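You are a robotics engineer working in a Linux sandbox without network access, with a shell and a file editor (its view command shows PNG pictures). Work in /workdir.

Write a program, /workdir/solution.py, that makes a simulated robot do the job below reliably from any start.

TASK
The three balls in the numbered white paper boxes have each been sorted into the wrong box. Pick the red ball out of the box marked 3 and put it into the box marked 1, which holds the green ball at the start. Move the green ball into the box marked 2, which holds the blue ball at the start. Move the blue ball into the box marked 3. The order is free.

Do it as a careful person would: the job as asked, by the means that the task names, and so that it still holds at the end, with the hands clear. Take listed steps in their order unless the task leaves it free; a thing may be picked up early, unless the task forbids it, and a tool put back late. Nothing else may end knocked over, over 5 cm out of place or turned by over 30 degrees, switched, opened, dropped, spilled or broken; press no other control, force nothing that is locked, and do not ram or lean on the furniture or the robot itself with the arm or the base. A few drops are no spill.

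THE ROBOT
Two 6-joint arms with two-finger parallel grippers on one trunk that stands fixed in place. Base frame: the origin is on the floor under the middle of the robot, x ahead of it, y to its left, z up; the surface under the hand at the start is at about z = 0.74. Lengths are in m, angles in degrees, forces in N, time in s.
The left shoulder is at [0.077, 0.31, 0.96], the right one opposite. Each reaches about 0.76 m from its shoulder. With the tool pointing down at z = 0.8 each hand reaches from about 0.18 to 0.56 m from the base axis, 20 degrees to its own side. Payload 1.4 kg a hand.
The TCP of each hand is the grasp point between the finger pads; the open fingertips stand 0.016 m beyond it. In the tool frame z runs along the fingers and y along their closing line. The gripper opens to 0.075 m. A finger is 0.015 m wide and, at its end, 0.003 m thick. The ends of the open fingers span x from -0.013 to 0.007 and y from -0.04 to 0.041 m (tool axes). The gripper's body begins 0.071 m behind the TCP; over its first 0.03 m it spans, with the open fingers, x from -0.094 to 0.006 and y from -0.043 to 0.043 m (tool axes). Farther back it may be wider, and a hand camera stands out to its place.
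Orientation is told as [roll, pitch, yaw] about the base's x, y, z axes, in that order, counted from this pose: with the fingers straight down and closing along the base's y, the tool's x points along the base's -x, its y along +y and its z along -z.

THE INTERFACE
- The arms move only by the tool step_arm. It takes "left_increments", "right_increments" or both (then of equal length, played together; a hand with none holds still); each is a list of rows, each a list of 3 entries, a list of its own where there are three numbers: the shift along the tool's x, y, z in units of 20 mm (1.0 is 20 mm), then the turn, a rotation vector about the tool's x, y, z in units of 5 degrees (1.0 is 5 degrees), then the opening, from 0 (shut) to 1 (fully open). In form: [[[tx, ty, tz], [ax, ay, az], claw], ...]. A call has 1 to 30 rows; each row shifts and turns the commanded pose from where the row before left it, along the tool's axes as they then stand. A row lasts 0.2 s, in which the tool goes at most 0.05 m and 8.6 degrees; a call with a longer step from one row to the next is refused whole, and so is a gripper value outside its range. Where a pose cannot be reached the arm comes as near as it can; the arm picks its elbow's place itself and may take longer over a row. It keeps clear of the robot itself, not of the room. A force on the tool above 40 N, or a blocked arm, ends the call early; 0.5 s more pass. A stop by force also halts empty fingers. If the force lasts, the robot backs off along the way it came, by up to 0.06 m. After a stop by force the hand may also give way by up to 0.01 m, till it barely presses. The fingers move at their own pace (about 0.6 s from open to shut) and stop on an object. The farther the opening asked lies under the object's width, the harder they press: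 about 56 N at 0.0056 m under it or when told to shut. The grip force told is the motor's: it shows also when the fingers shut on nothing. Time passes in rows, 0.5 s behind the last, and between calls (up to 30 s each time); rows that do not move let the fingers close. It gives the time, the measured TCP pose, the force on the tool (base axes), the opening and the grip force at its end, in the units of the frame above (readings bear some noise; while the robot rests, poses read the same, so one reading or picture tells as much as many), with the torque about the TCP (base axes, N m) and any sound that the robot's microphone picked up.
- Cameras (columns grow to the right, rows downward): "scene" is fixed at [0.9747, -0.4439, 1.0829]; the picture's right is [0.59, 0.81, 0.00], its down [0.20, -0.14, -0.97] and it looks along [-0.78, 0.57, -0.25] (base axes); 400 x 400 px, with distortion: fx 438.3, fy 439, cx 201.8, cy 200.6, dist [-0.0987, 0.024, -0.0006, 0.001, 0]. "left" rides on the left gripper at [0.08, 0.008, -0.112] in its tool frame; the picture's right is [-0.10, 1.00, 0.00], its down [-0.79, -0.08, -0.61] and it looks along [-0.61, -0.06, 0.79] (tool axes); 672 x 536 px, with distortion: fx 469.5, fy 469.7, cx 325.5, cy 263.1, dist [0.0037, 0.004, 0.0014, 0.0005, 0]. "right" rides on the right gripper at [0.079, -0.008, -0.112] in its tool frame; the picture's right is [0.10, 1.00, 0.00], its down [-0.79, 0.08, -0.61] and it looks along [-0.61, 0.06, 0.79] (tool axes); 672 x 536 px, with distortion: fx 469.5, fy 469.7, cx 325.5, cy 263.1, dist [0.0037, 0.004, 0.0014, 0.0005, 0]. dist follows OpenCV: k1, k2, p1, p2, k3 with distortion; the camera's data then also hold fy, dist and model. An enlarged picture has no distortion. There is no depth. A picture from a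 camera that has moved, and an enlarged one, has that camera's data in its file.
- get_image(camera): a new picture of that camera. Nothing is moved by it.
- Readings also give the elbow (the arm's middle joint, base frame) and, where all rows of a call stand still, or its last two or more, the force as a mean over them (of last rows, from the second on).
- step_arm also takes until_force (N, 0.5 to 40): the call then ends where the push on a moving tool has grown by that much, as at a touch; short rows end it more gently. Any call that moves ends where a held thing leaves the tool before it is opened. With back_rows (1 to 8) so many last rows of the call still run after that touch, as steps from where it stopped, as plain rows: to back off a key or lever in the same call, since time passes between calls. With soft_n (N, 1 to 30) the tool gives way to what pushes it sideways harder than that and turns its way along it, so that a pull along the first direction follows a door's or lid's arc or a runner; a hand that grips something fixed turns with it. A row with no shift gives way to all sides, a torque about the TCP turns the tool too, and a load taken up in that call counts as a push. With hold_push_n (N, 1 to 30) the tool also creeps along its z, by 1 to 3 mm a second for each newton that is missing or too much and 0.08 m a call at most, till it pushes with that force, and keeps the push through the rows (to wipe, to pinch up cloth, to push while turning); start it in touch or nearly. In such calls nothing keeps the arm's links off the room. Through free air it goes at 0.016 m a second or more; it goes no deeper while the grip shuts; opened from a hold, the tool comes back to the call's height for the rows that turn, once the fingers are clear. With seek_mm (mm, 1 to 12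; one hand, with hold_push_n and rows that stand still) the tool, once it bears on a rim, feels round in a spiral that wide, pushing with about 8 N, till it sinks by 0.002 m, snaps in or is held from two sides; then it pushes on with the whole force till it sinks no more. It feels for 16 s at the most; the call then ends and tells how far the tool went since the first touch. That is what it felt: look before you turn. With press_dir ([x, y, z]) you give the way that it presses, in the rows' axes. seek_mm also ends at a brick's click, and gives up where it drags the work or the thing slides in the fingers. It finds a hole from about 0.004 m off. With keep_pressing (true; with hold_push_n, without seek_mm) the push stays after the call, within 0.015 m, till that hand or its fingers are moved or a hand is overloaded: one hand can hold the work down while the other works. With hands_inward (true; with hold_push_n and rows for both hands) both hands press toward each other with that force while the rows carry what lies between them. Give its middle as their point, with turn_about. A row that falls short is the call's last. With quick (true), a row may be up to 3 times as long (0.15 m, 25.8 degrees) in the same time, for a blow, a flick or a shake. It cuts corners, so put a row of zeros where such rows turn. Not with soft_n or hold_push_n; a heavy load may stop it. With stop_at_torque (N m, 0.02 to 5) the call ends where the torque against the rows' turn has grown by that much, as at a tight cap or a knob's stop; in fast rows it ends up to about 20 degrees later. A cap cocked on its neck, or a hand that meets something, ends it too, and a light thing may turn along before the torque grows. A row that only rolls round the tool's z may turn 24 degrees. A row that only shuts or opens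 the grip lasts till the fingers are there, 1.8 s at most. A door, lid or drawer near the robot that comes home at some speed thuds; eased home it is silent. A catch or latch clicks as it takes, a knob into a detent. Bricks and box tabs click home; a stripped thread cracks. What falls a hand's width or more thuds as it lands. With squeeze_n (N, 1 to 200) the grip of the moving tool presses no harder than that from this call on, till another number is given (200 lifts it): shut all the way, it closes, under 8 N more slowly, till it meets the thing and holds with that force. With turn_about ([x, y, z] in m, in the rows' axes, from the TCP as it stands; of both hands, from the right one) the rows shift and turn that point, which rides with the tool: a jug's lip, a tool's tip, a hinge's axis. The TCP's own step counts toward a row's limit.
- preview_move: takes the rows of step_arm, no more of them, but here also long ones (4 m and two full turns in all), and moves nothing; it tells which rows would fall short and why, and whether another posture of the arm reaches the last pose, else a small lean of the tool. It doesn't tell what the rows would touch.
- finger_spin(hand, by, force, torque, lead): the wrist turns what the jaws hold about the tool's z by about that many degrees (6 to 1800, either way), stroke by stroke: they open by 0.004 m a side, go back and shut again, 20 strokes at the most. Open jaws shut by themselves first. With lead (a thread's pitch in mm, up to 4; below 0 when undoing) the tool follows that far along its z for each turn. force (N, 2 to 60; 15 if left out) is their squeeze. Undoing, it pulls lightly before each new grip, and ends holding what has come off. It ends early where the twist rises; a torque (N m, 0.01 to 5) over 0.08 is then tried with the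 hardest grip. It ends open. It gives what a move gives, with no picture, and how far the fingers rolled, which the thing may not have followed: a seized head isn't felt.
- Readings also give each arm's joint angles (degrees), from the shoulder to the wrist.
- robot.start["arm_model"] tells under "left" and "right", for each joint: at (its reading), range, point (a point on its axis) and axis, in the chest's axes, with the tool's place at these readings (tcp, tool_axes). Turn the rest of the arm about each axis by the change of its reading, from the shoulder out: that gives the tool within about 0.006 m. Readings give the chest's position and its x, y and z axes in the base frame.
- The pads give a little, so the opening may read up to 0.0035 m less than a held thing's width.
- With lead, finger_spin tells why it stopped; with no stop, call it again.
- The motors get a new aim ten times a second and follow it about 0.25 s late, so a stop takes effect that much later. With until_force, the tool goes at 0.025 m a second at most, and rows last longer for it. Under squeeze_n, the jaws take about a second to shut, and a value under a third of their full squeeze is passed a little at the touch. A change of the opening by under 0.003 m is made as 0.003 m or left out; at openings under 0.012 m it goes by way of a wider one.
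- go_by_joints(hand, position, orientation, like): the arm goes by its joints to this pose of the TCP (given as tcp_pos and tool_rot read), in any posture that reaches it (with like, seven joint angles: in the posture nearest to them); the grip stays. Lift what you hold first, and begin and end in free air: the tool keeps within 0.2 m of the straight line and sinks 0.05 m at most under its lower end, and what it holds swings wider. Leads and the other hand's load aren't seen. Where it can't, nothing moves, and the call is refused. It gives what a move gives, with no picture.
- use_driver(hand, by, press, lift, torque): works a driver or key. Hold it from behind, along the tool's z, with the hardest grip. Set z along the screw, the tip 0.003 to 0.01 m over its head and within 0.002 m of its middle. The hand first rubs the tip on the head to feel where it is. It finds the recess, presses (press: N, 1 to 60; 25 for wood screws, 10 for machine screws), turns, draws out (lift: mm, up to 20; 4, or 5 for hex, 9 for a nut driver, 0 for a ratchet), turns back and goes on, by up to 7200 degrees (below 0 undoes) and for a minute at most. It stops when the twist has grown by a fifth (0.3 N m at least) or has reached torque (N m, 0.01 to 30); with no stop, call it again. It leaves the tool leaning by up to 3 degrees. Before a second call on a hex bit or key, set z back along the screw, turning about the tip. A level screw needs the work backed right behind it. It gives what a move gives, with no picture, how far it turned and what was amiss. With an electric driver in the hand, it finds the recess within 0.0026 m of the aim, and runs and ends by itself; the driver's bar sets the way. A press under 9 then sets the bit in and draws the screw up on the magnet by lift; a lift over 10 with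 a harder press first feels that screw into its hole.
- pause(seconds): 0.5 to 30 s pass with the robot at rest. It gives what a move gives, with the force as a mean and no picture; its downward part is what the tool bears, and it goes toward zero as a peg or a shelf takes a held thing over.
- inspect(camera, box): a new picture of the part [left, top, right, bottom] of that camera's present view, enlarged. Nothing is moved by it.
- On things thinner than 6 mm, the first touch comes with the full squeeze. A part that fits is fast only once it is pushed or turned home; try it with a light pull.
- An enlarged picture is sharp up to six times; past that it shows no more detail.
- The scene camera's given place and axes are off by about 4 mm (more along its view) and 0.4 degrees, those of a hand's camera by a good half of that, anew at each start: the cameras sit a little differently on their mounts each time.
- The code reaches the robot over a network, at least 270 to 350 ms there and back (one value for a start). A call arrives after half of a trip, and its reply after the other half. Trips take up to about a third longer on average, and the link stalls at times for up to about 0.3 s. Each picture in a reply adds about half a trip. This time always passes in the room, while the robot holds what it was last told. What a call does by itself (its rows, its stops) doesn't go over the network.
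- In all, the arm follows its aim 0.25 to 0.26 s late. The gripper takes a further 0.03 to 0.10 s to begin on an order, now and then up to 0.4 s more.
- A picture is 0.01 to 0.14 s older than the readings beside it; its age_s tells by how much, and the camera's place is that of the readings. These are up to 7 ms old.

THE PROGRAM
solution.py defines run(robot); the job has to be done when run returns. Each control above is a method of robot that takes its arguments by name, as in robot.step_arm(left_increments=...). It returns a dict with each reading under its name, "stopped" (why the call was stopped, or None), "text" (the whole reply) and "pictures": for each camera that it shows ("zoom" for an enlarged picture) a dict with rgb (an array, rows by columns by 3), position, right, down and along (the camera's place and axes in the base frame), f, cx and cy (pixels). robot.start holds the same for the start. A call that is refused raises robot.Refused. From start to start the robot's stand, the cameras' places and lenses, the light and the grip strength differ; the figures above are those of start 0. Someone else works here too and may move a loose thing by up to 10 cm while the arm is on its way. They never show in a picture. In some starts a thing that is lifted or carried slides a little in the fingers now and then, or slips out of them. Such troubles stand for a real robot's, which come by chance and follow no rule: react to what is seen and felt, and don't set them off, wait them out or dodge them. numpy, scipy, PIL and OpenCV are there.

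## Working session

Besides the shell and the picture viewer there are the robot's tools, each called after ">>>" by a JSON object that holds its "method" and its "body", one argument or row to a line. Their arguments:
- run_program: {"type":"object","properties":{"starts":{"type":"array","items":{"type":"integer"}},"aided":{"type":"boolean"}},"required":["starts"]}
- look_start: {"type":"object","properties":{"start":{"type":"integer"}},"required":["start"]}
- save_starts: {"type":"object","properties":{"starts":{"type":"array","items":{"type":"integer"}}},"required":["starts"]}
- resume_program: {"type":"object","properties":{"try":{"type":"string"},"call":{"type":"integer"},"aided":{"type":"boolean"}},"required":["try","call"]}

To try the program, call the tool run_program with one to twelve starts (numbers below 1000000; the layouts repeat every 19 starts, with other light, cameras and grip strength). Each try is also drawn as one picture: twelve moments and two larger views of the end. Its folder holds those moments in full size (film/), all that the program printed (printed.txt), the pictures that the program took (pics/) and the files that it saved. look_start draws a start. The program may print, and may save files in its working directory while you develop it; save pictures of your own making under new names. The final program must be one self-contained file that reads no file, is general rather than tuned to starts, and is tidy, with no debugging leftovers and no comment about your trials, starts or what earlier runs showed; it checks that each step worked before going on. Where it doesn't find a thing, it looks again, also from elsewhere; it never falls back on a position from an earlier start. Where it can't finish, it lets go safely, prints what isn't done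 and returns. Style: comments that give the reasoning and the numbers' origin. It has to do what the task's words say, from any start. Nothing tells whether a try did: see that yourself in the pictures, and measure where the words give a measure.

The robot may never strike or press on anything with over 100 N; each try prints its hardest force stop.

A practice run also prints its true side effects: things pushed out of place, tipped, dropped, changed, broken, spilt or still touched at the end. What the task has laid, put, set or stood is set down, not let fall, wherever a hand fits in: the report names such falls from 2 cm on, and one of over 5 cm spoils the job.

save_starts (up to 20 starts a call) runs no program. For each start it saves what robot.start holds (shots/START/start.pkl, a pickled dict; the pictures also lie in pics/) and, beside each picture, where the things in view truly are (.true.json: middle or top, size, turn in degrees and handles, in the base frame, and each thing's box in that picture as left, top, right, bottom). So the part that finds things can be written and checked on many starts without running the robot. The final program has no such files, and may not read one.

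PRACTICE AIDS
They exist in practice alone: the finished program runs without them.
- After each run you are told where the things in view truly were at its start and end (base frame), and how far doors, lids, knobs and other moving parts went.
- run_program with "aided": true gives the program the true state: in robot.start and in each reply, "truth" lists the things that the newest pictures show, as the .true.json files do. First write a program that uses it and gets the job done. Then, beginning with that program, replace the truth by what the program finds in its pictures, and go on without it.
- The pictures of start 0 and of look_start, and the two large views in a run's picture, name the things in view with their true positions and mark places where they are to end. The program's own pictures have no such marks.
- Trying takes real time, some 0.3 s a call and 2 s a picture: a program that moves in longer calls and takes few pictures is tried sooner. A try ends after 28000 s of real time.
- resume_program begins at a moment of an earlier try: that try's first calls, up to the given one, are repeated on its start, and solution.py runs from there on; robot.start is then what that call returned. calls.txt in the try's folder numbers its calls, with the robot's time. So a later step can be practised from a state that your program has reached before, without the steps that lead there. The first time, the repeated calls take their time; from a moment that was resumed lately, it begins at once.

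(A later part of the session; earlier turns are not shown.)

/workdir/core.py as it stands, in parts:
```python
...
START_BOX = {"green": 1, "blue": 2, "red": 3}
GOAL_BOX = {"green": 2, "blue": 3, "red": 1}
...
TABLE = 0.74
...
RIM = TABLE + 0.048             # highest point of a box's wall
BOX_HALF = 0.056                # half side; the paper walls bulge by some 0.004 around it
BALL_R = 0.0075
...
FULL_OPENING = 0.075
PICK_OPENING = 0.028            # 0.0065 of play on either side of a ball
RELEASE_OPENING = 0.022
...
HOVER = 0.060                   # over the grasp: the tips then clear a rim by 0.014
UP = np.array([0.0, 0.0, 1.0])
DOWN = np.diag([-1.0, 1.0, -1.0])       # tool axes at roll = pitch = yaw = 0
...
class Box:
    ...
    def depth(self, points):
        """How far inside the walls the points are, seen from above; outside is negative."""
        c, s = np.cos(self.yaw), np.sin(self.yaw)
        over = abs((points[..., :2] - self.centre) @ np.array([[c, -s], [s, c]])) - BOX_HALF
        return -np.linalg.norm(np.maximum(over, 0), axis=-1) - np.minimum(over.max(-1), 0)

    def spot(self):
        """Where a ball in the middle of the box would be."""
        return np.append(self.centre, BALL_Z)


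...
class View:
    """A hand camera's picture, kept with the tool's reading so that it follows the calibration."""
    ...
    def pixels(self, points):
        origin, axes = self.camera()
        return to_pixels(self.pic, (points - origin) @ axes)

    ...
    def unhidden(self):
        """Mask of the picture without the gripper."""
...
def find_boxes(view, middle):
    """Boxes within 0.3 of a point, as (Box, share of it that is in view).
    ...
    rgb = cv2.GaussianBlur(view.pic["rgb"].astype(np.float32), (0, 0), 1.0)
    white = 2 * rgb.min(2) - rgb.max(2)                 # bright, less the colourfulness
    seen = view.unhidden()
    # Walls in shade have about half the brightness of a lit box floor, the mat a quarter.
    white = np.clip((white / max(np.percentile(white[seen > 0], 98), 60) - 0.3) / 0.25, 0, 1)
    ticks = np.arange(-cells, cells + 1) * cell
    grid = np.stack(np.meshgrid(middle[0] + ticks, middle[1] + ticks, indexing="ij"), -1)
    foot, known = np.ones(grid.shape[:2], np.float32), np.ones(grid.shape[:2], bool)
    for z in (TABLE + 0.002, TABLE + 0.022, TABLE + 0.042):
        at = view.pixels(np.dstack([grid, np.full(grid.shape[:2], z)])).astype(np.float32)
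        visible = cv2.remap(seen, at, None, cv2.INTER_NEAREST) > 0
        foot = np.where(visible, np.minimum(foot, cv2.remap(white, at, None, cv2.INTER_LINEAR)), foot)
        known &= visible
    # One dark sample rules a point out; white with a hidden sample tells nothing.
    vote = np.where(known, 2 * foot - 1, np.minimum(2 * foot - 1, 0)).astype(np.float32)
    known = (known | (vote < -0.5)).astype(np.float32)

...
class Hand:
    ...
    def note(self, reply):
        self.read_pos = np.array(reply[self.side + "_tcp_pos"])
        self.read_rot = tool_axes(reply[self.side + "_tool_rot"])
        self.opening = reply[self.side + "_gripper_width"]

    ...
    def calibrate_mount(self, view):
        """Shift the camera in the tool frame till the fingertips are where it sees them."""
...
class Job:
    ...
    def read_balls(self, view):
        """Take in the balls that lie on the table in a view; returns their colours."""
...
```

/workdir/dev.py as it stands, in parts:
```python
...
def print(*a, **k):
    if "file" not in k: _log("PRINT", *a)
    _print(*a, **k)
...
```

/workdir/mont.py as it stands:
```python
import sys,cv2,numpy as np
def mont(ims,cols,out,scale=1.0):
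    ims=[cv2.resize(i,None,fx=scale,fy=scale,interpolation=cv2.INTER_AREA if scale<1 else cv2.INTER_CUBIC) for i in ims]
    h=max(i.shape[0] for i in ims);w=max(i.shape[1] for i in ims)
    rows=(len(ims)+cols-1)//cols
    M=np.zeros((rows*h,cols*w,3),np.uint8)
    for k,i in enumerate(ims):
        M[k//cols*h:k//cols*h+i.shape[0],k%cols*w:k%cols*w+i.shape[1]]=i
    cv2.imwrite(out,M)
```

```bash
        self.play([[[0, 0, 0], [0, 0, 0], opening / FULL_OPENING]], squeeze_n=SQUEEZE)

    def holds_ball(self):
        # The pads give, so a held ball reads up to 0.0035 under its width.
        return self.grip == 0 and 2 * BALL_R - 0.005 < self.opening < 2 * BALL_R + 0.003

    def rise(self):
        """Straight up till the tips are over the rims."""
        pos, rot = self.pose()
        height = BALL_Z + HOVER - (rot @ grasp_point(rot))[2]
        if pos[2] < height - 0.005:
            self.settle(np.append(pos[:2], height), rot, 0.005, tries=3, step=0.015)

    def travel(self, pos, rot, step=0.03):
        self.rise()
        self.move(pos, rot, step)

    def picture(self, around=None):
        """A new view: whole, or enlarged three times around a point."""
        if around is None:
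            view = View(self, self.robot.get_image(camera=self.side)["pictures"][self.side])
            self.calibrate_mount(view)
            return view
        pic, (pos, rot) = self.robot.start["pictures"][self.side], self.pose()
        size = np.array(pic["rgb"].shape[1::-1])
        middle = to_pixels(pic, ((around - pos) @ rot - self.mount) @ self.camera_rot)
        corner = np.clip(middle - size / 6, 0, size - size // 3).astype(int)
        box = np.r_[corner, corner + size // 3].tolist()
        return View(self, self.robot.inspect(camera=self.side, box=box)["pictures"]["zoom"])

    def orientations(self, point, yaws, leans):
        """Tool axes with a level closing line; yaws (degrees) count from the arm's direction."""
        azimuth = np.degrees(np.arctan2(*(point - self.base)[1::-1]))
        yaw, lean = (a.ravel() for a in np.meshgrid(yaws, leans))
        return tool_axes(np.c_[0 * yaw, -lean, azimuth + yaw]), yaw, lean

    def viewpoint(self, point, swing=0.0):
        """A pose that shows a point from about 0.3 away, in the part of the picture over the fingers."""
        rots, yaw, lean = self.orientations(point, swing + np.arange(-30, 31, 15), np.arange(0, 41, 5))
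        sight = unit(self.camera_rot @ [0, -0.32, 1])
        for distance in (0.32, 0.27, 0.38, 0.46, 0.56):
            pos = point - rots @ (self.mount + distance * sight)
            cost = np.where(self.reaches(pos, rots) & (pos[:, 2] > RIM + 0.06),
                            abs(lean - 5) + abs(yaw - swing) / 2, np.inf)
            if np.isfinite(cost.min()):
                return pos[cost.argmin()], rots[cost.argmin()]
        return None

    def park(self):
        """Out to its own side, high over the table and out of the other arm's way."""
        outward = np.sign(self.base[1])
        if self.pose()[0][1] * outward < abs(self.base[1]):
            pos, rot = self.pose()
            high = self.base[2] + 0.02
            if pos[2] < high - 0.05:
                self.rise()
                pos, rot = self.pose()
                self.move(np.append(pos[:2] + 0.06 * unit(self.base[:2] - pos[:2]), high - 0.03), rot)
            self.move(np.append(self.base[:2] + [0.22, 0.03 * outward], high), DOWN)


# ---------------------------------------------------------------- the job

class Job:
    def __init__(self, robot):
        self.robot = robot
        self.hands = [Hand(robot, side) for side in ("right", "left")]
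        self.hand = None
        self.balls = {}             # colour: latest Sighting; missing while held or lost
        self.last_place = {}        # colour: where it was last seen or let go of
        self.first_seen = {}        # colour: first Sighting, which tells the boxes apart
        self.boxes = {}             # number: Box

    # -- seeing

    def read_balls(self, view):
        """Take in the balls that lie on the table in a view; returns their colours."""
        hand, colours = view.hand, []
        for colour in GOAL_BOX:
            fits = []
            for blob in round_blobs(view.pic, colour):
                seen = Sighting(view, *blob)
                # Of the right size for its place on the table: 15 % allows for the tool's
                # error before calibration, and rules out caps, pens and a ball in the hand.
                misfit = np.linalg.norm(seen.by_size() - seen.on_floor())
                if misfit < 0.15 * seen.distance + min(seen.spread, 0.05 * seen.distance):
                    away = np.linalg.norm(seen.on_floor() - self.last_place.get(colour, seen.on_floor()))
                    fits.append((misfit + seen.spread + 0.2 * away, seen))
            if fits:
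                self.balls[colour] = seen = min(fits, key=lambda fit: fit[0])[1]
                self.first_seen.setdefault(colour, seen)
                hand.tracks[colour].append(seen)
                colours.append(colour)
        if colours:
            hand.calibrate_joints()
        for colour in colours:
            self.last_place[colour] = self.balls[colour].place()
        return colours

    def read_boxes(self, view, middle):
        """Take in the boxes in a view; returns their numbers.

        A box is moved by 0.1 at most and is wider than that, so it stays nearer to its own old
        place than to any other box.
        """
        numbers = []
        for box, share, _ in find_boxes(view, middle):
            gaps = {n: np.linalg.norm(old.centre - box.centre) for n, old in self.boxes.items()}
            number = min(gaps, key=gaps.get)
            if number in numbers or gaps[number] > 0.13:
                continue
            if share > 0.7 or gaps[number] > 0.012 or np.linalg.norm(box.centre - middle[:2]) < 0.04:
                self.boxes[number] = box
            numbers.append(number)
        return numbers

    def look(self, middle):
        view = self.hand.picture()
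        return self.read_balls(view), self.read_boxes(view, middle)

    def go_look(self, point, swing=0.0):
        """Move to where a point is in good view; False if there is no such pose."""
        pose = self.hand.viewpoint(point, swing)
        if pose is not None:
            self.hand.travel(*pose)
        return pose is not None

    def search_points(self, around):
        """Table points in rings 0.15 apart, which is about what one view covers."""
        rings = [(0.0, 1), (0.15, 6), (0.30, 12)]
        points = [around[:2] + radius * np.array([np.cos(a), np.sin(a)])
                  for radius, count in rings for a in np.arange(count) * 2 * np.pi / count]
        return [np.append(p, BALL_Z) for p in points if p[0] > 0.2]

    def find_ball(self, colour):
        """Look where the ball was last, from three sides, and then all around."""
        if colour in self.last_place:
            around = self.last_place[colour]
        elif self.last_place:
            around = np.mean(list(self.last_place.values()), axis=0)
        else:
            around = np.array([0.45, 0.0, BALL_Z])      # the middle of what both arms reach
        self.balls.pop(colour, None)
        sides = [(box.spot(), swing) for swing in (0, 60, -60) for box in self.boxes.values()
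                 if np.linalg.norm(box.centre - around[:2]) < 0.15]
        rings = [(point, 0) for point in self.search_points(around)]
        for point, swing in rings[:1] + sides + rings[1:]:
            if self.go_look(point, swing):
                view = self.hand.picture()
                self.read_balls(view)
                if self.boxes:
                    self.read_boxes(view, point)
                if colour in self.balls:
                    return
        raise Setback(f"the {colour} ball is nowhere in view")

    def find_box(self, number):
        for point in self.search_points(self.boxes[number].spot())[:7]:
            if self.go_look(point) and number in self.look(point)[1]:
                return
        raise Setback(f"box {number} is nowhere in view")

    def survey(self):
        """See each ball from near by, which calibrates the arm, and name the boxes by their balls."""
        views = {}
        for colour in sorted(GOAL_BOX, key=lambda c: c not in self.balls):
            if colour not in self.balls:
                self.find_ball(colour)
            if self.go_look(self.last_place[colour]):
                views[colour] = self.hand.picture()
                if colour in self.read_balls(views[colour]):
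                    self.read_balls(self.hand.picture(around=self.last_place[colour]))
        if self.boxes:
            for colour, view in views.items():
                self.read_boxes(view, self.last_place[colour])
            return
        found = [item for colour, view in views.items() for item in find_boxes(view, self.last_place[colour])]
        distinct = []
        for box, _, _ in sorted(found, key=lambda item: -item[1]):
            if all(np.linalg.norm(box.centre - other.centre) > 1.8 * BOX_HALF for other in distinct):
                distinct.append(box)
        boxes = {}
        for colour, number in START_BOX.items():
            first = self.first_seen[colour].place()
            box = max(distinct, key=lambda b: b.depth(first), default=None)
            if box is None or box.depth(first) < -0.06 or box in boxes.values():
                raise Setback(f"the box of the {colour} ball is not in view")
            boxes[number] = box
        self.boxes = boxes

    def box_of(self, colour):
        """The number of the box that a ball was last seen in, or None."""
        if colour in self.balls:
            for number, box in self.boxes.items():
                if box.depth(self.last_place[colour]) > 0:
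                    return number
        return None

    # -- planning

    def plan(self, hand, colour, spot, opening):
        """The best tool orientation for fingers round a ball at spot: (merit, position, axes).

        Merit is the room between the hand and all walls and other balls, of which 0.012 is
        enough, less a little for straying from the easiest posture. The hand widens upward and
        comes straight down, so its last pose is its tightest.
        """
        rots, yaw, lean = hand.orientations(spot, np.arange(-100, 101, 10), np.arange(-8, 45, 2))
        pos = spot - turn(rots, grasp_point(rots))
        ok = hand.reaches(pos, rots) & hand.reaches(pos + HOVER * UP, rots)
        if not ok.any():
            return -np.inf, None, None
        pos, rots, yaw, lean = pos[ok], rots[ok], yaw[ok], lean[ok]
        fingers = finger_outline(opening, np.arange(FINGER[0, 0], -0.07, -0.005)).reshape(-1, 3)
        fingers = pos[:, None] + fingers @ np.swapaxes(rots, 1, 2)
        # The camera's housing is a cube of about 0.024 behind the lens.
        housing = pos + rots @ (hand.mount - 0.014 * hand.camera_rot[:, 2])
        room = housing[:, 2] - 0.017 - TABLE
        for box in self.boxes.values():
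            side = 1 if box.depth(spot) > 0 else -1
            room = np.minimum(room, np.maximum(side * box.depth(fingers), fingers[..., 2] - RIM).min(1))
            room = np.minimum(room, np.maximum(abs(box.depth(housing)), housing[:, 2] - RIM) - 0.017)
        for other in self.balls:
            if other != colour:
                local = np.einsum("nij,ni->nj", rots, self.last_place[other] - pos)
                far, thick = (np.interp(-local[:, 2], -FINGER[:, 0], FINGER[:, k]) for k in (1, 2))
                gap_x = np.maximum(local[:, 0] - FINGER_EDGE, 0.77 * (far - local[:, 0]))
                gap_y = abs(local[:, 1]) - opening / 2 - thick
                room = np.minimum(room, np.hypot(np.maximum(gap_x, 0), np.maximum(gap_y, 0)) - BALL_R)
        # 0.001 of room is worth 10 degrees of lean or 30 of yaw.
        merit = np.minimum(room, 0.012) - 1e-4 * abs(lean - 10) - 3.3e-5 * abs(yaw)
        best = merit.argmax()
        return merit[best], pos[best], rots[best]

    def plan_put(self, hand, colour, number):
        """As plan, for the best spot in a box: its middle, or else 0.03 clear of a ball there."""
        box = self.boxes[number]
        others = [self.last_place[c] for c in self.balls if c != colour and self.box_of(c) == number]
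        plans = []
        for radius, count in ((0.0, 1), (0.012, 8), (0.026, 16)):
            for a in box.yaw + np.arange(count) * 2 * np.pi / count:
                spot = box.spot() + radius * np.array([np.cos(a), np.sin(a), 0])
                gap = min([np.linalg.norm(spot - other) for other in others] + [0.03])
                if gap > 0.02:
                    merit, pos, rot = self.plan(hand, colour, spot, RELEASE_OPENING)
                    plans.append((merit - 0.1 * radius - 0.5 * (0.03 - gap), pos, rot))
            if plans and max(p[0] for p in plans) > 0.008:
                break
        return max(plans, key=lambda p: p[0], default=(-np.inf, None, None))

    def choose(self, colours):
        """The next move as (hand, colour, box): into an empty box if there is one."""
        moves = []
        for colour in colours:
            goal = GOAL_BOX[colour]
            taken = any(self.box_of(other) == goal for other in GOAL_BOX)
            for hand in self.hands:
                pick = self.plan(hand, colour, self.last_place[colour], PICK_OPENING)[0]
                put = self.plan_put(hand, colour, goal)[0] if np.isfinite(pick) else -np.inf
                # Sharing a box is easiest where the arm has most freedom, near the robot.
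                crowding = taken * (0.02 + 0.1 * np.linalg.norm(self.boxes[goal].centre))
                moves.append((min(pick, put) - crowding - 0.008 * (hand is not self.hand), hand, colour, goal))
        merit, hand, colour, goal = max(moves, key=lambda m: m[0])
        if np.isfinite(merit):
            return hand, colour, goal
        raise Setback("no arm reaches both a ball and its box")

    # -- acting

    def take_over(self, hand):
        for other in self.hands:
            if other is not hand:
                other.park()
        self.hand = hand
        self.survey()

    def pick(self, colour):
        hand = self.hand
        hand.grip = PICK_OPENING
        # From over the rim, till a look finds the ball and its box where the plan had them.
        for _ in range(5):
            spot = self.last_place[colour]
            _, pos, rot = self.plan(hand, colour, spot, PICK_OPENING)
            if pos is None:
                raise Setback(f"the {colour} ball is out of reach")
            hand.travel(pos + HOVER * UP, rot)
            if colour not in self.look(spot)[0]:
                self.find_ball(colour)
                continue
            _, _, new_rot = self.plan(hand, colour, self.last_place[colour], PICK_OPENING)
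            if (np.linalg.norm(self.last_place[colour] - spot) < 0.008 and new_rot is not None
                    and angle_between(rot, new_rot) < np.radians(25)):
                break
        else:
            raise Setback(f"no steady view of the {colour} ball")

        # Down in stages, each aimed by an enlarged view as long as the wall leaves one.
        for height in (0.025, 0.006):
            spot = self.last_place[colour]
            self.read_balls(hand.picture(around=spot))
            if np.linalg.norm(self.last_place[colour] - spot) > 0.008:
                raise Setback(f"the {colour} ball has moved")
            pos = self.last_place[colour] - rot @ grasp_point(rot)
            miss = hand.settle(pos + height * UP, rot, 0.0012 + 0.04 * height, step=0.01)
            if miss > 0.005:
                raise Setback(f"something is in the way to the {colour} ball")
        spot = self.last_place[colour]
        self.read_balls(hand.picture(around=spot))
        pos = self.last_place[colour] - rot @ grasp_point(rot)
        hand.settle(pos, rot, 0.001, tries=3, step=0.004)
        del self.balls[colour]
        hand.set_grip(0.0)
        if not hand.holds_ball():
            raise Setback(f"the fingers missed the {colour} ball")
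        hand.rise()
        if not hand.holds_ball():
            raise Setback(f"the {colour} ball slipped out")

    def put(self, colour, number):
        hand = self.hand
        for _ in range(5):
            centre = self.boxes[number].spot()
            _, pos, rot = self.plan_put(hand, colour, number)
            if pos is None:
                raise Setback(f"box {number} is out of reach")
            hand.travel(pos + HOVER * UP, rot, step=0.02)
            if number not in self.look(centre)[1]:
                self.find_box(number)
            elif np.linalg.norm(self.boxes[number].spot() - centre) < 0.008:
                break
        else:
            raise Setback(f"no steady view of box {number}")
        pos = pos + self.boxes[number].spot() - centre
        hand.settle(pos + 0.035 * UP, rot, 0.003, tries=3, step=0.01)
        hand.settle(pos + 0.006 * UP, rot, 0.003, tries=3, step=0.01)
        hand.settle(pos - 0.001 * UP, rot, 0.0015, tries=2, step=0.004)
        if not hand.holds_ball():
            raise Setback(f"the {colour} ball slipped out")
        self.last_place[colour] = pos + rot @ grasp_point(rot)
        hand.set_grip(RELEASE_OPENING)
        hand.rise()
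        self.look(centre)

    def unsorted(self):
        return [colour for colour in GOAL_BOX if self.box_of(colour) != GOAL_BOX[colour]]

    def work(self):
        for hand in self.hands:
            view = View(hand, self.robot.start["pictures"][hand.side])
            hand.calibrate_mount(view)
            self.read_balls(view)
        self.take_over(max(self.hands, key=lambda h: sum(map(len, h.tracks.values()))))
        for _ in range(10):
            try:
                for colour in GOAL_BOX:
                    if colour not in self.balls:
                        self.find_ball(colour)
                if not self.unsorted():
                    break
                hand, colour, number = self.choose(self.unsorted())
                if hand is not self.hand:
                    self.take_over(hand)
                self.pick(colour)
                self.put(colour, number)
            except Setback as setback:
                print(setback)
                if not self.hand.holds_ball():
                    self.hand.set_grip(PICK_OPENING)
                self.hand.rise()
        self.hand.park()
        print("not done:", self.unsorted())


def run(robot):
    Job(robot).work()
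E
cat > dev.py <<'E'


# ================= development only
import pickle, time as _time, traceback as _tb
np.set_printoptions(precision=1, suppress=True, linewidth=200)
_LOG = open("dev.txt", "w"); _ST = {"n": 0, "t": 0, "truth": {}}; _REC = []
def _log(*a): print("[%d %.1f]" % (_ST["n"], _ST["t"]), *a, file=_LOG, flush=True)
class _Rob:
    def __init__(s, r): s.r = r; s.start = r.start; s.Refused = r.Refused
    def __getattr__(s, name):
        f = getattr(s.r, name)
        def g(**k):
            r = f(**k); _ST["n"] += 1; _ST["t"] = r.get("time", _ST["t"]); _ST["last"] = r
            if r.get("pictures") and "truth" in r:
                _log("   truth", [(t["name"][0], t["centre"]) + ((t["yaw"] + 90,) if t["name"] != "ball" else ()) for t in r["truth"] if t["name"] in ("ball", "paper box")])
            if r.get("stopped") or "sound" in r.get("text", ""): _log("STOP/SOUND", r.get("stopped"), [l for l in r["text"].split("\n") if "sound" in l])
            return r
        return g
def _wrap(cls, name, after):
    f = getattr(cls, name)
    def g(self, *a, **k):
        out = f(self, *a, **k); after(self, out, *a, **k); return out
    setattr(cls, name, g)
def _rpy(R): return Rotation.from_matrix(R @ DOWN).as_euler("xyz", degrees=True)
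_wrap(Hand, "move", lambda h, o, pos, rot, *a, **k: _log("move", h.side[0], pos * 1e3, _rpy(rot), "miss", (h.pose()[0] - pos) * 1e3, "F", _ST["last"][h.side + "_force"], "w %.1f" % (h.opening * 1e3)))
_wrap(Hand, "set_grip", lambda h, o, w: _log("grip", w, "w %.1f" % (h.opening * 1e3), "f", _ST["last"][h.side + "_finger_force"], "pos", h.pose()[0] * 1e3, "F", _ST["last"][h.side + "_force"]))
_wrap(Job, "read_balls", lambda j, o, v: _log("balls", [(c, str(j.balls[c].by_size() * 1e3), str(j.balls[c].on_floor()[:2] * 1e3), round(j.balls[c].spread * 1e3, 1)) for c in o], "err", np.degrees(v.hand.errors[:5]), v.hand.errors[5:] * 1e3, "mount", (v.hand.mount - v.hand.told_mount) * 1e3, len(v.hand.tip_rays)))
_fb = find_boxes
def find_boxes(view, middle):
    o = _fb(view, middle); _log("boxes", [(str(b[0].centre * 1e3), round(np.degrees(b[0].yaw))) + tuple(round(float(x), 2) for x in b[1:]) for b in o]); return o
_wrap(Job, "choose", lambda j, o, *a: _log("CHOOSE", o[0].side, o[1:]))
_wrap(Job, "plan_put", lambda j, o, *a: _log("plan_put", a[0].side, a[1:], "%.1f" % (o[0] * 1e3)))
_vi = View.__init__
def _vinit(self, hand, pic):
    _vi(self, hand, pic); _REC.append(dict(n=_ST["n"], side=hand.side, opening=hand.opening, errors=hand.errors.copy(), mount=hand.mount.copy(), pic={k: v for k, v in pic.items() if k != "rgb"}, png=cv2.imencode(".jpg", pic["rgb"], [1, 97])[1]))
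View.__init__ = _vinit
_print = print
def print(*a, **k):
    if "file" not in k: _log("PRINT", *a)
    _print(*a, **k)
_run = run
def run(robot):
    t0 = _time.process_time()
    try: _run(_Rob(robot))
    except Exception: _log(_tb.format_exc()); raise
    finally:
        _log("cpu", _time.process_time() - t0)
        st = dict(robot.start); pickle.dump((st, _REC), open("rec.pkl", "wb"))
E
cat > build.sh <<'E'
#!/bin/bash
cd /workdir; cat core.py dev.py $1 > solution.py; python3 -m py_compile solution.py
E
chmod +x build.sh; ./build.sh
cat > t1.py <<'E'
import pickle,time,types,numpy as np
from core import *
np.set_printoptions(precision=1,suppress=True,linewidth=170)
for s in (1,2):
    L=pickle.load(open(f'runs/003_start{s}/log.pkl','rb'))
    rob=types.SimpleNamespace(start=L[0][1]);J=Job(rob);h=J.hands[0];J.hand=h
    if s==1: print(h.base,h.links,h.cross*1e3,h.shoulder_out, h.skeleton(h.read_pos,h.read_rot)[0][1]*1e3,L[0][1]['right_elbow'])
    V=[]
    for tag,m,r in L:
        h.note(m);pic=r['pictures'].get('right',r['pictures'].get('zoom'));v=View(h,pic)
        if 'right' in r['pictures']: h.calibrate_mount(v);V.append((tag,v))
        t=time.time();J.read_balls(v)
    print(np.degrees(h.errors[:5]),h.errors[5:]*1e3,{c:p*1e3 for c,p in J.last_place.items()},time.time()-t)
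    for tag,v in V:
        t=time.time();f=find_boxes(v,J.last_place['blue']);print(tag,[(str(b.centre*1e3),round(np.degrees(b.yaw)),round(float(sh),2),round(float(sc),2)) for b,sh,sc in f],'%.2f'%(time.time()-t))
    J.boxes={START_BOX[c]:Box(p[:2],0) for c,p in J.last_place.items()}
    for c in GOAL_BOX:
      for hh in J.hands:
        t=time.time()
        for m,p,R in (J.plan(hh,c,J.last_place[c],PICK_OPENING),J.plan_put(hh,c,GOAL_BOX[c])):
            print(c,hh.side,'%.1f'%(m*1e3),None if p is None else (p*1e3,Rotation.from_matrix(R@DOWN).as_euler('xyz',degrees=True)),end=' | ')
        print('%.2f'%(time.time()-t))
E
python3 t1.py
```

```text
[ 0.1 -0.3  1. ] [np.float64(0.2639709268399382), np.float64(0.2521547194516541), np.float64(0.07394529774315388)] [ -43.9    0.  -166.3] 0.019981241602312915 [ 140.1 -251.  1213.3] [0.14, -0.251, 1.2142]
[0.9 0.6 1.4 1.5 6.6] [4.3 3.  9.9] {'green': array([ 567.1, -117.9,  749.5]), 'blue': array([426.2, -25.7, 750.6]), 'red': array([566. ,  62.4, 750.3])} 0.04435324668884277
start [('[430.2 -29.7]', 0, 0.75, 0.5), ('[ 568.2 -117.7]', 6, 0.71, 0.44)] 0.18
survey [('[ 576.2 -115.7]', 6, 1.0, 0.65), ('[432.2 -31.7]', 0, 0.88, 0.55)] 0.16
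survey0 [('[568.2  60.3]', -6, 0.8, 0.49), ('[430.2 -29.7]', 0, 0.83, 0.48)] 0.16
h0.16 [('[ 576.2 -113.7]', 6, 0.87, 0.56), ('[574.2  64.3]', -6, 0.88, 0.49)] 0.16
h0.10 [('[ 576.2 -111.7]', 3, 0.78, 0.53), ('[576.2  66.3]', -6, 0.61, 0.28)] 0.15
h0.06 [('[ 578.2 -109.7]', 6, 0.67, 0.49)] 0.15
h0.16 [('[430.2 -23.7]', 0, 0.81, 0.46), ('[ 580.2 -111.7]', 6, 0.7, 0.4)] 0.16
h0.10 [('[430.2 -25.7]', -3, 0.79, 0.43)] 0.16
h0.06 [('[428.2 -33.7]', 0, 0.69, 0.37)] 0.16
h0.16 [('[580.2  66.3]', -6, 0.65, 0.47)] 0.15
h0.10 [('[582.2  68.3]', -6, 0.77, 0.5)] 0.15
h0.06 [('[590.2  70.3]', -12, 0.74, 0.38)] 0.16
green right 11.1 (array([ 563.9, -119. ,  759.3]), array([  0. , -16. ,  19.8])) | green right 1.7 (array([448. , -26.1, 759.4]), array([  0., -26.,   5.])) | 0.33
green left -3.7 (array([ 561.7, -114.8,  758.4]), array([  0. , -44. , -29.5])) | green left 1.8 (array([448.1, -25.8, 759.5]), array([  0. , -24. ,   0.3])) | 0.28
blue right 11.4 (array([423.4, -27.8, 760.4]), array([ -0. , -16. ,  36.8])) | blue right -1.3 (array([585. ,  70. , 758.8]), array([ -0. , -40. ,  25.1])) | 0.12
blue left 11.4 (array([423.6, -23.5, 760.4]), array([  0. , -16. , -41.7])) | blue left 1.8 (array([587.6,  62.7, 759.4]), array([  0. , -28. ,  -4.1])) | 0.16
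red right 2.3 (array([560.1,  62.8, 759.4]), array([ -0. , -42. ,  -4.4])) | red right 2.6 (array([ 588.9, -117.8,  759.4]), array([  0. , -26. ,  -1.1])) | 0.19
red left 10.1 (array([562.1,  62.7, 760.2]), array([  0. , -22. ,  -5.2])) | red left -13.3 (array([543.5, -97.7, 758.8]), array([ -0. , -40. , -19.3])) | 0.09
[ 1.3 -0.6 -7.2  0.1  2. ] [-32.3  -9.2  11.6] {'green': array([ 520.7, -176.1,  749.5]), 'blue': array([381.4, -82.6, 750.9]), 'red': array([522.3,   8.3, 750.5])} 0.040137290954589844
start [('[ 529.4 -172.6]', 6, 1.0, 0.78), ('[387.4 -82.6]', 0, 1.0, 0.63), ('[519.4   7.4]', -6, 0.64, 0.39)] 0.17
survey [('[529.4   3.4]', -6, 0.9, 0.63), ('[389.4 -86.6]', 0, 0.98, 0.63), ('[ 527.4 -176.6]', 0, 0.57, 0.44)] 0.16
survey0 [('[ 529.4 -174.6]', 3, 0.97, 0.65), ('[387.4 -86.6]', 0, 0.94, 0.62), ('[521.4   5.4]', -3, 0.55, 0.37)] 0.15
h0.16 [('[ 529.4 -172.6]', 3, 0.9, 0.69), ('[529.4   9.4]', -6, 0.93, 0.58)] 0.16
h0.10 [('[ 531.4 -170.6]', 3, 0.74, 0.6), ('[531.4  11.4]', -6, 0.66, 0.38)] 0.16
h0.06 [('[ 533.4 -168.6]', 6, 0.63, 0.54)] 0.16
h0.16 [('[389.4 -82.6]', 0, 0.87, 0.57), ('[ 533.4 -172.6]', 6, 0.79, 0.57), ('[523.4  11.4]', -6, 0.54, 0.36)] 0.16
h0.10 [('[389.4 -82.6]', -3, 0.76, 0.45), ('[ 535.4 -172.6]', 6, 0.53, 0.37)] 0.16
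h0.06 [('[391.4 -82.6]', -6, 0.65, 0.35)] 0.15
h0.16 [('[531.4   9.4]', -6, 0.68, 0.49)] 0.15
h0.10 [('[535.4   9.4]', -12, 0.73, 0.5)] 0.15
h0.06 [('[541.4   9.4]', -15, 0.68, 0.41)] 0.15
green right 12.0 (array([ 517.8, -176.9,  759. ]), array([  0. , -10. ,  15.1])) | green right 2.1 (array([403.3, -82.7, 759.5]), array([  0. , -24. ,   2.1])) | 0.34
green left -inf None | green left 1.7 (array([ 381.5, -104.5,  759.5]), array([  0. , -24. , -91.8])) | 0.27
blue right 11.4 (array([378.5, -84.5, 760.7]), array([  0. , -16. ,  34.1])) | blue right 0.7 (array([536.8,  24.1, 759.3]), array([ -0. , -32. ,  34.2])) | 0.15
blue left 11.4 (array([379.2, -80. , 760.7]), array([  0., -16., -50.])) | blue left 1.8 (array([544.1,   8.4, 759.4]), array([  0. , -26. ,  -0.8])) | 0.18
red right 9.0 (array([517.7,   8. , 760.4]), array([  0. , -30. ,   3.7])) | red right 2.8 (array([ 542.5, -176.4,  759.4]), array([  0. , -26. ,   4.3])) | 0.25
red left 10.9 (array([519.6,  10.7, 760.4]), array([  0. , -18. , -42.2])) | red left -14.0 (array([ 498.7, -154. ,  758.9]), array([  0., -38., -46.])) | 0.09
```

```bash
cd /workdir; cat > t2.py <<'E'
import pickle,time,types,numpy as np
import core
from core import *
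from mont import mont
L=pickle.load(open('runs/003_start2/log.pkl','rb'))
rob=types.SimpleNamespace(start=L[0][1]);J=Job(rob);h=J.hands[0];J.hand=h;V=[]
for tag,m,r in L:
    h.note(m);pic=r['pictures'].get('right',r['pictures'].get('zoom'));v=View(h,pic)
    if 'right' in r['pictures']: h.calibrate_mount(v);V.append((tag,v))
    J.read_balls(v)
ims=[]
for k in (1,3,5,6,8,11):
    v=V[k][1];im=v.pic['rgb'][:,:,::-1].copy()
    im[cv2.morphologyEx(v.unhidden(),cv2.MORPH_GRADIENT,np.ones((2,2)))>0]=(255,0,255)
    for c,p in J.last_place.items():
        for z in (0.74,0.785):
            q=v.pixels(np.array([[p[0]+a*.056,p[1]+b*.056,z] for a,b in((1,1),(1,-1),(-1,-1),(-1,1))]))
            cv2.polylines(im,[q.astype(np.int32)],True,(0,255,255) if z>0.75 else (0,0,255),1)
    ims.append(im)
mont(ims,3,'/tmp/a.png',0.9)
E
python3 t2.py
```

```text
(no output)
```

View /tmp/a.png

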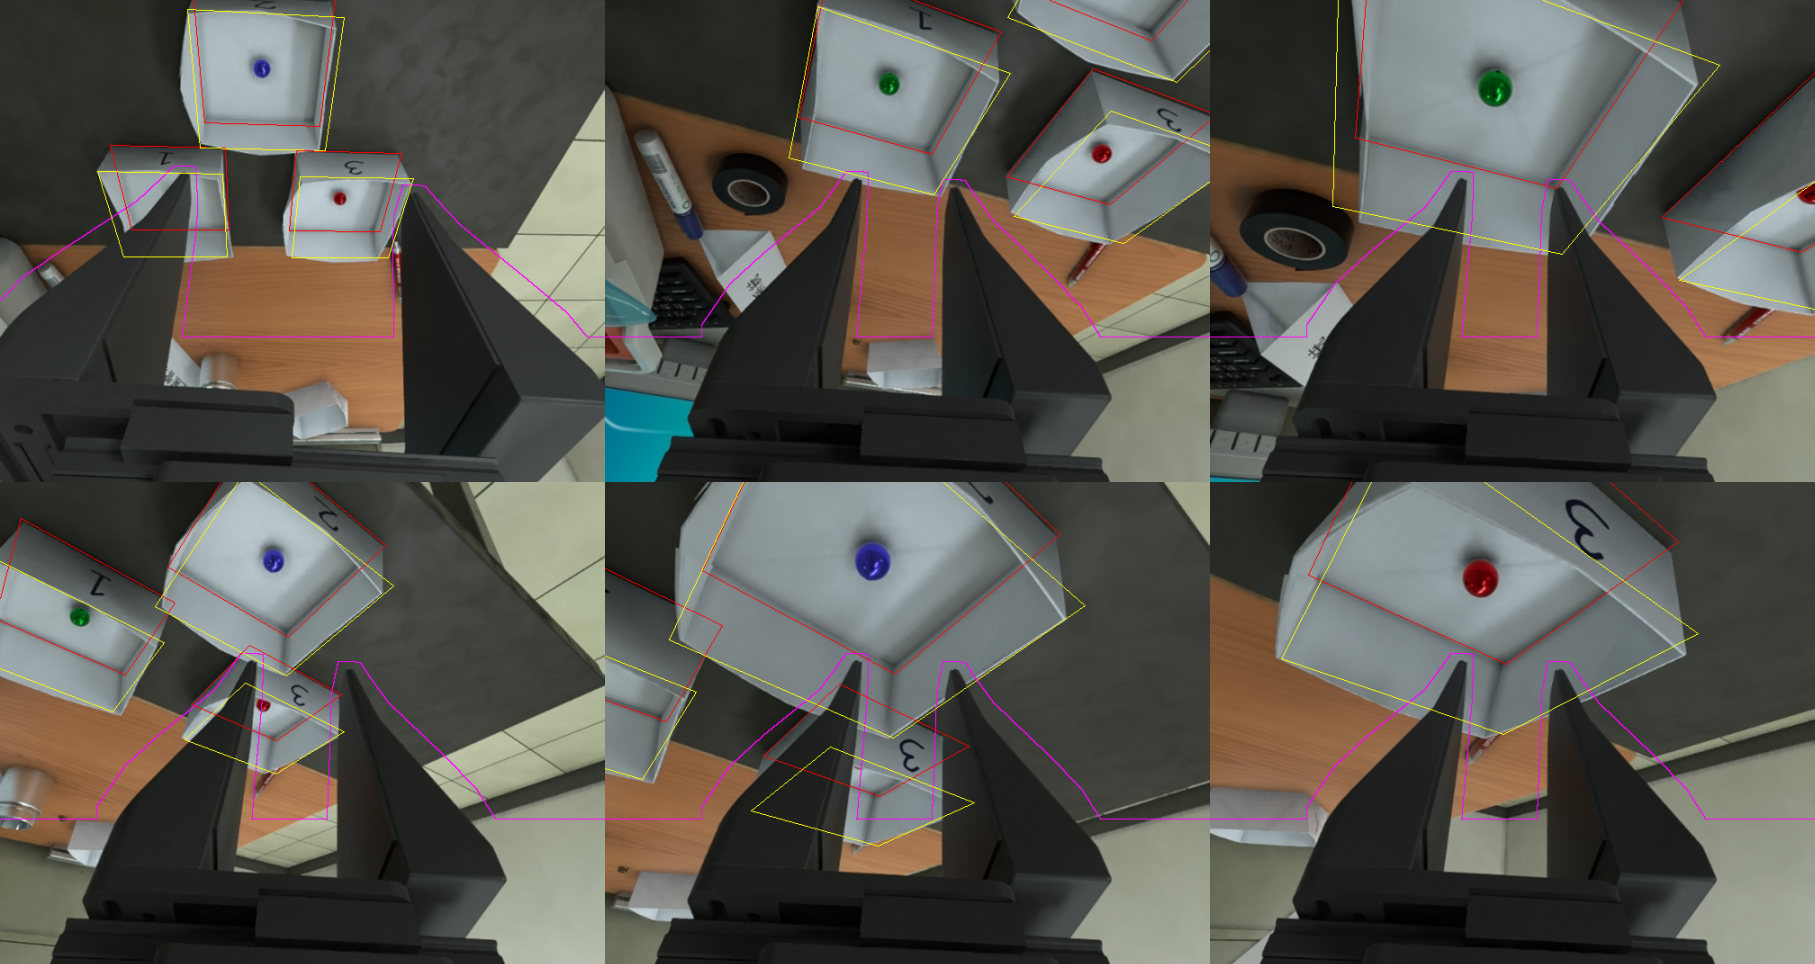

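```bash
cd /workdir; python3 - <<'E'
s=open('core.py').read()
s=s.replace("for z in (TABLE + 0.002, TABLE + 0.022, TABLE + 0.042):","for z in (TABLE, TABLE + 0.023, TABLE + 0.046):")
s=s.replace("BOX_HALF = 0.056 ","BOX_HALF = 0.055 ")
s=s.replace("PICK_OPENING = 0.028            # 0.0065 of play","PICK_OPENING = 0.026            # 0.0055 of play")
s=s.replace("    def plan(self, hand, colour, spot, opening):",'''    def in_sight(self, hand, spot, pos, rots):
        """Whether the camera sees a ball at spot over the walls, for stacks of tool poses."""
        lens_pos = pos + rots @ hand.mount
        sight = np.einsum("nij,ni->nj", rots, spot - lens_pos) @ hand.camera_rot
        clear = abs(sight[:, 1]) < 0.5 * sight[:, 2]        # the picture ends at 0.56
        # Where the line of sight comes down to the rims it has to be over the ball's own box.
        crossing = spot + (lens_pos - spot) * ((RIM + 0.002 - spot[2]) / (lens_pos[:, 2:] - spot[2]))
        for box in self.boxes.values():
            clear &= (box.depth(crossing) > 0) == (box.depth(spot) > 0)
        return clear

    def plan(self, hand, colour, spot, opening):''')
s=s.replace("""        best = merit.argmax()
        return merit[best]""","""        if opening == PICK_OPENING:
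            merit -= 0.006 * ~self.in_sight(hand, spot, pos + HOVER * UP, rots)
        best = merit.argmax()
        return merit[best]""")
open('core.py','w').write(s)
E
cat > t3.py <<'E'
import pickle,time,types,numpy as np
from core import *
np.set_printoptions(precision=1,suppress=True,linewidth=170)
E={}
for s in (0,1,2,3,5,18):
    L=pickle.load(open(f'runs/003_start{s}/log.pkl','rb'))
    rob=types.SimpleNamespace(start=L[0][1]);J=Job(rob);h=J.hands[0];J.hand=h;V=[]
    for tag,m,r in L:
        h.note(m);pic=r['pictures'].get('right',r['pictures'].get('zoom'));v=View(h,pic)
        if 'right' in r['pictures']: h.calibrate_mount(v);V.append((tag,v))
        J.read_balls(v)
    for tag,v in V:
        for b,sh,sc in find_boxes(v,J.last_place['blue']):
            c=min(J.last_place,key=lambda c:np.linalg.norm(J.last_place[c][:2]-b.centre))
            E.setdefault((c,tag[:5] if tag[0]=='h' else 'far'),[]).append([*(b.centre-J.last_place[c][:2])*1e3,np.degrees(b.yaw),sh*100,sc/sh*100])
    J.boxes={START_BOX[c]:Box(p[:2],0) for c,p in J.last_place.items()}
    for c in GOAL_BOX:
        m,p,R=J.plan(h,c,J.last_place[c],PICK_OPENING);print(c,'%.1f'%(m*1e3),Rotation.from_matrix(R@DOWN).as_euler('xyz',degrees=True)[1:],end=' ')
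    print()
for k in sorted(E): a=np.array(E[k]);print(k,len(a),a.mean(0),a.std(0),a.min(0)[3:])
E
python3 t3.py; ./build.sh
```

```text
green 11.7 [-12.   21.1] blue 11.4 [-16.   40.1] red 7.7 [-36.  -2.] 
green 11.1 [-16.   19.8] blue 11.4 [-16.   36.8] red 2.1 [-34.   35.6] 
green 12.0 [-10.   15.1] blue 11.3 [-10.   14.1] red 9.0 [-30.    3.7] 
green 11.7 [-10.   13.5] blue 11.4 [-16.   45.3] red 11.0 [-18.   41.4] 
green 11.1 [-16.   19.4] blue 11.4 [-16.   36.4] red 1.3 [-36.   25.5] 
green 11.7 [-10.   13.4] blue 11.4 [-16.   44.9] red 9.9 [-20.   41.4] 
('blue', 'far') 16 [ 4.5 -4.3  1.1 82.7 61.6] [ 1.3  3.8  3.3 15.6  4.3] [56.2 50.4]
('blue', 'h0.06') 6 [ 2.7 -5.7  0.  63.3 57.6] [2.7 2.1 3.9 3.4 3.1] [57.9 51.5]
('blue', 'h0.10') 6 [ 5.  -1.3 -3.5 75.6 57.9] [2.8 1.5 5.3 2.5 5.9] [71.8 47.4]
('blue', 'h0.16') 9 [-66.   55.6  -0.3  72.   59.9] [79.2 65.5  1.7 15.7  5. ] [50.2 53.5]
('green', 'far') 14 [ 5.1  4.5  5.1 80.2 71.8] [ 1.5  2.3  1.8 13.3  7.1] [57.1 59.5]
('green', 'h0.06') 6 [ 7.3  6.2  5.5 61.4 76.5] [0.9 0.5 1.1 1.3 6. ] [60.  64.3]
('green', 'h0.10') 7 [ 6.9  5.5  5.1 71.2 72.7] [1.  1.2 1.4 6.9 5. ] [54.8 64.5]
('green', 'h0.16') 12 [ 7.3  5.4  5.3 80.5 64.1] [1.3 1.4 1.3 8.1 9.7] [66.4 45.1]
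('red', 'far') 14 [ 1.4 -0.2 -2.4 72.  68. ] [ 2.4  3.   2.8 14.3  8.2] [53.5 57. ]
('red', 'h0.06') 6 [10.5  3.  -8.  62.  65.4] [1.3 2.2 2.8 3.3 4.6] [57.8 58.8]
('red', 'h0.10') 9 [ 7.   0.4 -5.3 69.7 60.7] [1.5 2.4 3.4 5.5 8. ] [62.3 47.8]
('red', 'h0.16') 13 [ 6.   0.5 -4.2 76.9 63.1] [ 2.4  2.   2.2 14.8  7.5] [56.9 50.4]
```

>>> {"method": "run_program", "body": {
  "starts": [2,1],
  "aided": true
}}

```text
start 2: the program ran to its end; ended at 487 s after 346 calls; force stops 0; side effects: box was pushed out of place; picture: runs/004_start2/film.png
truly, at the start (base frame, m): ball middle [0.52, 0.01, 0.749], turned -90.0 degrees; paper box middle [0.522, -0.166, 0.763], turned -90.0 degrees; ball middle [0.52, -0.17, 0.749], turned -90.0 degrees; paper box middle [0.382, -0.085, 0.764], turned -90.0 degrees; ball middle [0.38, -0.08, 0.749], turned -90.0 degrees; paper box middle [0.523, 0.005, 0.764], turned -90.0 degrees; large gear wheel middle [0.622, -0.385, 0.825], turned -90.0 degrees; plastic bag middle [0.634, -0.424, 0.886]; insulating tape roll middle [0.663, -0.252, 0.749], turned -90.0 degrees; whiteboard marker middle [0.692, -0.321, 0.749], turned -76.0 degrees
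truly, at the end (base frame, m): ball middle [0.521, -0.164, 0.749], turned -80.0 degrees; paper box middle [0.522, -0.165, 0.763], turned -90.0 degrees; ball middle [0.465, -0.441, 0.748], turned -116.0 degrees; paper box middle [0.336, 0.018, 0.764], turned -97.0 degrees; ball middle [0.328, -0.022, 0.749], turned 45.0 degrees; paper box middle [0.524, 0.007, 0.764], turned -90.0 degrees; large gear wheel middle [0.622, -0.385, 0.825], turned -90.0 degrees; plastic bag middle [0.634, -0.424, 0.886]; insulating tape roll middle [0.663, -0.252, 0.749], turned -90.0 degrees; whiteboard marker middle [0.692, -0.321, 0.749], turned -76.0 degrees
truly, parts that move: control key slides from 0 (shut) to 3 (open) mm: -0 at the start, -0 to -0 on the way, -0 at the end; shift key slides from 0 (shut) to 3 (open) mm: -0 at the start, -0 to -0 on the way, -0 at the end; function key slides from 0 (shut) to 3 (open) mm: -0 at the start, -0 to -0 on the way, -0 at the end; pen button slides from 0 (shut) to 6 (open) mm: -0 at the start, -0 to -0 on the way, -0 at the end; caps lock key slides from 0 (shut) to 3 (open) mm: -0 at the start, -0 to -0 on the way, -0 at the end
no steady view of box 2
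the right arm stopped: stopped in row 8 (right hand): the arm was blocked; the commanded pose is now the measured one
something is in the way to the blue ball
the blue ball is nowhere in view
the blue ball is nowhere in view
the blue ball is nowhere in view
the blue ball is nowhere in view
the blue ball is nowhere in view
the blue ball is nowhere in view
not done: ['green', 'blue']

start 1: the program ran to its end; ended at 596 s after 447 calls; force stops 0; side effects: tub was pushed out of place; tray was pushed out of place; bag was pushed out of place; ball green boxed is still touched; picture: runs/004_start1/film.png
truly, at the start (base frame, m): ball middle [0.57, 0.06, 0.749], turned -90.0 degrees; paper box middle [0.572, -0.116, 0.763], turned -90.0 degrees; ball middle [0.57, -0.12, 0.749], turned -90.0 degrees; paper box middle [0.432, -0.035, 0.764], turned -90.0 degrees; ball middle [0.43, -0.03, 0.749], turned -90.0 degrees; paper box middle [0.573, 0.055, 0.764], turned -90.0 degrees; pen button middle [0.654, 0.147, 0.745], slid to -0.0 (shut 0.0, open 0.006); large gear wheel middle [0.672, -0.335, 0.825], turned -90.0 degrees
truly, at the end (base frame, m): ball middle [0.57, 0.06, 0.749], turned -90.0 degrees; paper box middle [0.572, -0.116, 0.763], turned -90.0 degrees; ball middle [0.282, -0.329, 0.965], turned -96.0 degrees; paper box middle [0.432, -0.035, 0.764], turned -90.0 degrees; ball middle [0.43, -0.03, 0.749], turned -90.0 degrees; paper box middle [0.573, 0.055, 0.764], turned -90.0 degrees; large gear wheel middle [0.601, -0.259, 0.825], turned -86.0 degrees; five-hole strut middle [0.638, -0.431, 0.826], turned 12.0 degrees; five-hole strut middle [0.64, -0.447, 0.826], turned 15.0 degrees; small gear wheel middle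 [0.669, -0.287, 0.825], turned -85.0 degrees
truly, parts that move: pen button slides from 0 (shut) to 6 (open) mm: -0 at the start, -0 to -0 on the way, -0 at the end; control key slides from 0 (shut) to 3 (open) mm: -0 at the start, -0 to -0 on the way, -0 at the end
no steady view of box 2
the green ball is nowhere in view
the green ball is nowhere in view
the green ball is nowhere in view
the green ball is nowhere in view
the green ball is nowhere in view
the green ball is nowhere in view
the green ball is nowhere in view
the green ball is nowhere in view
the green ball is nowhere in view
not done: ['green', 'blue', 'red']
```

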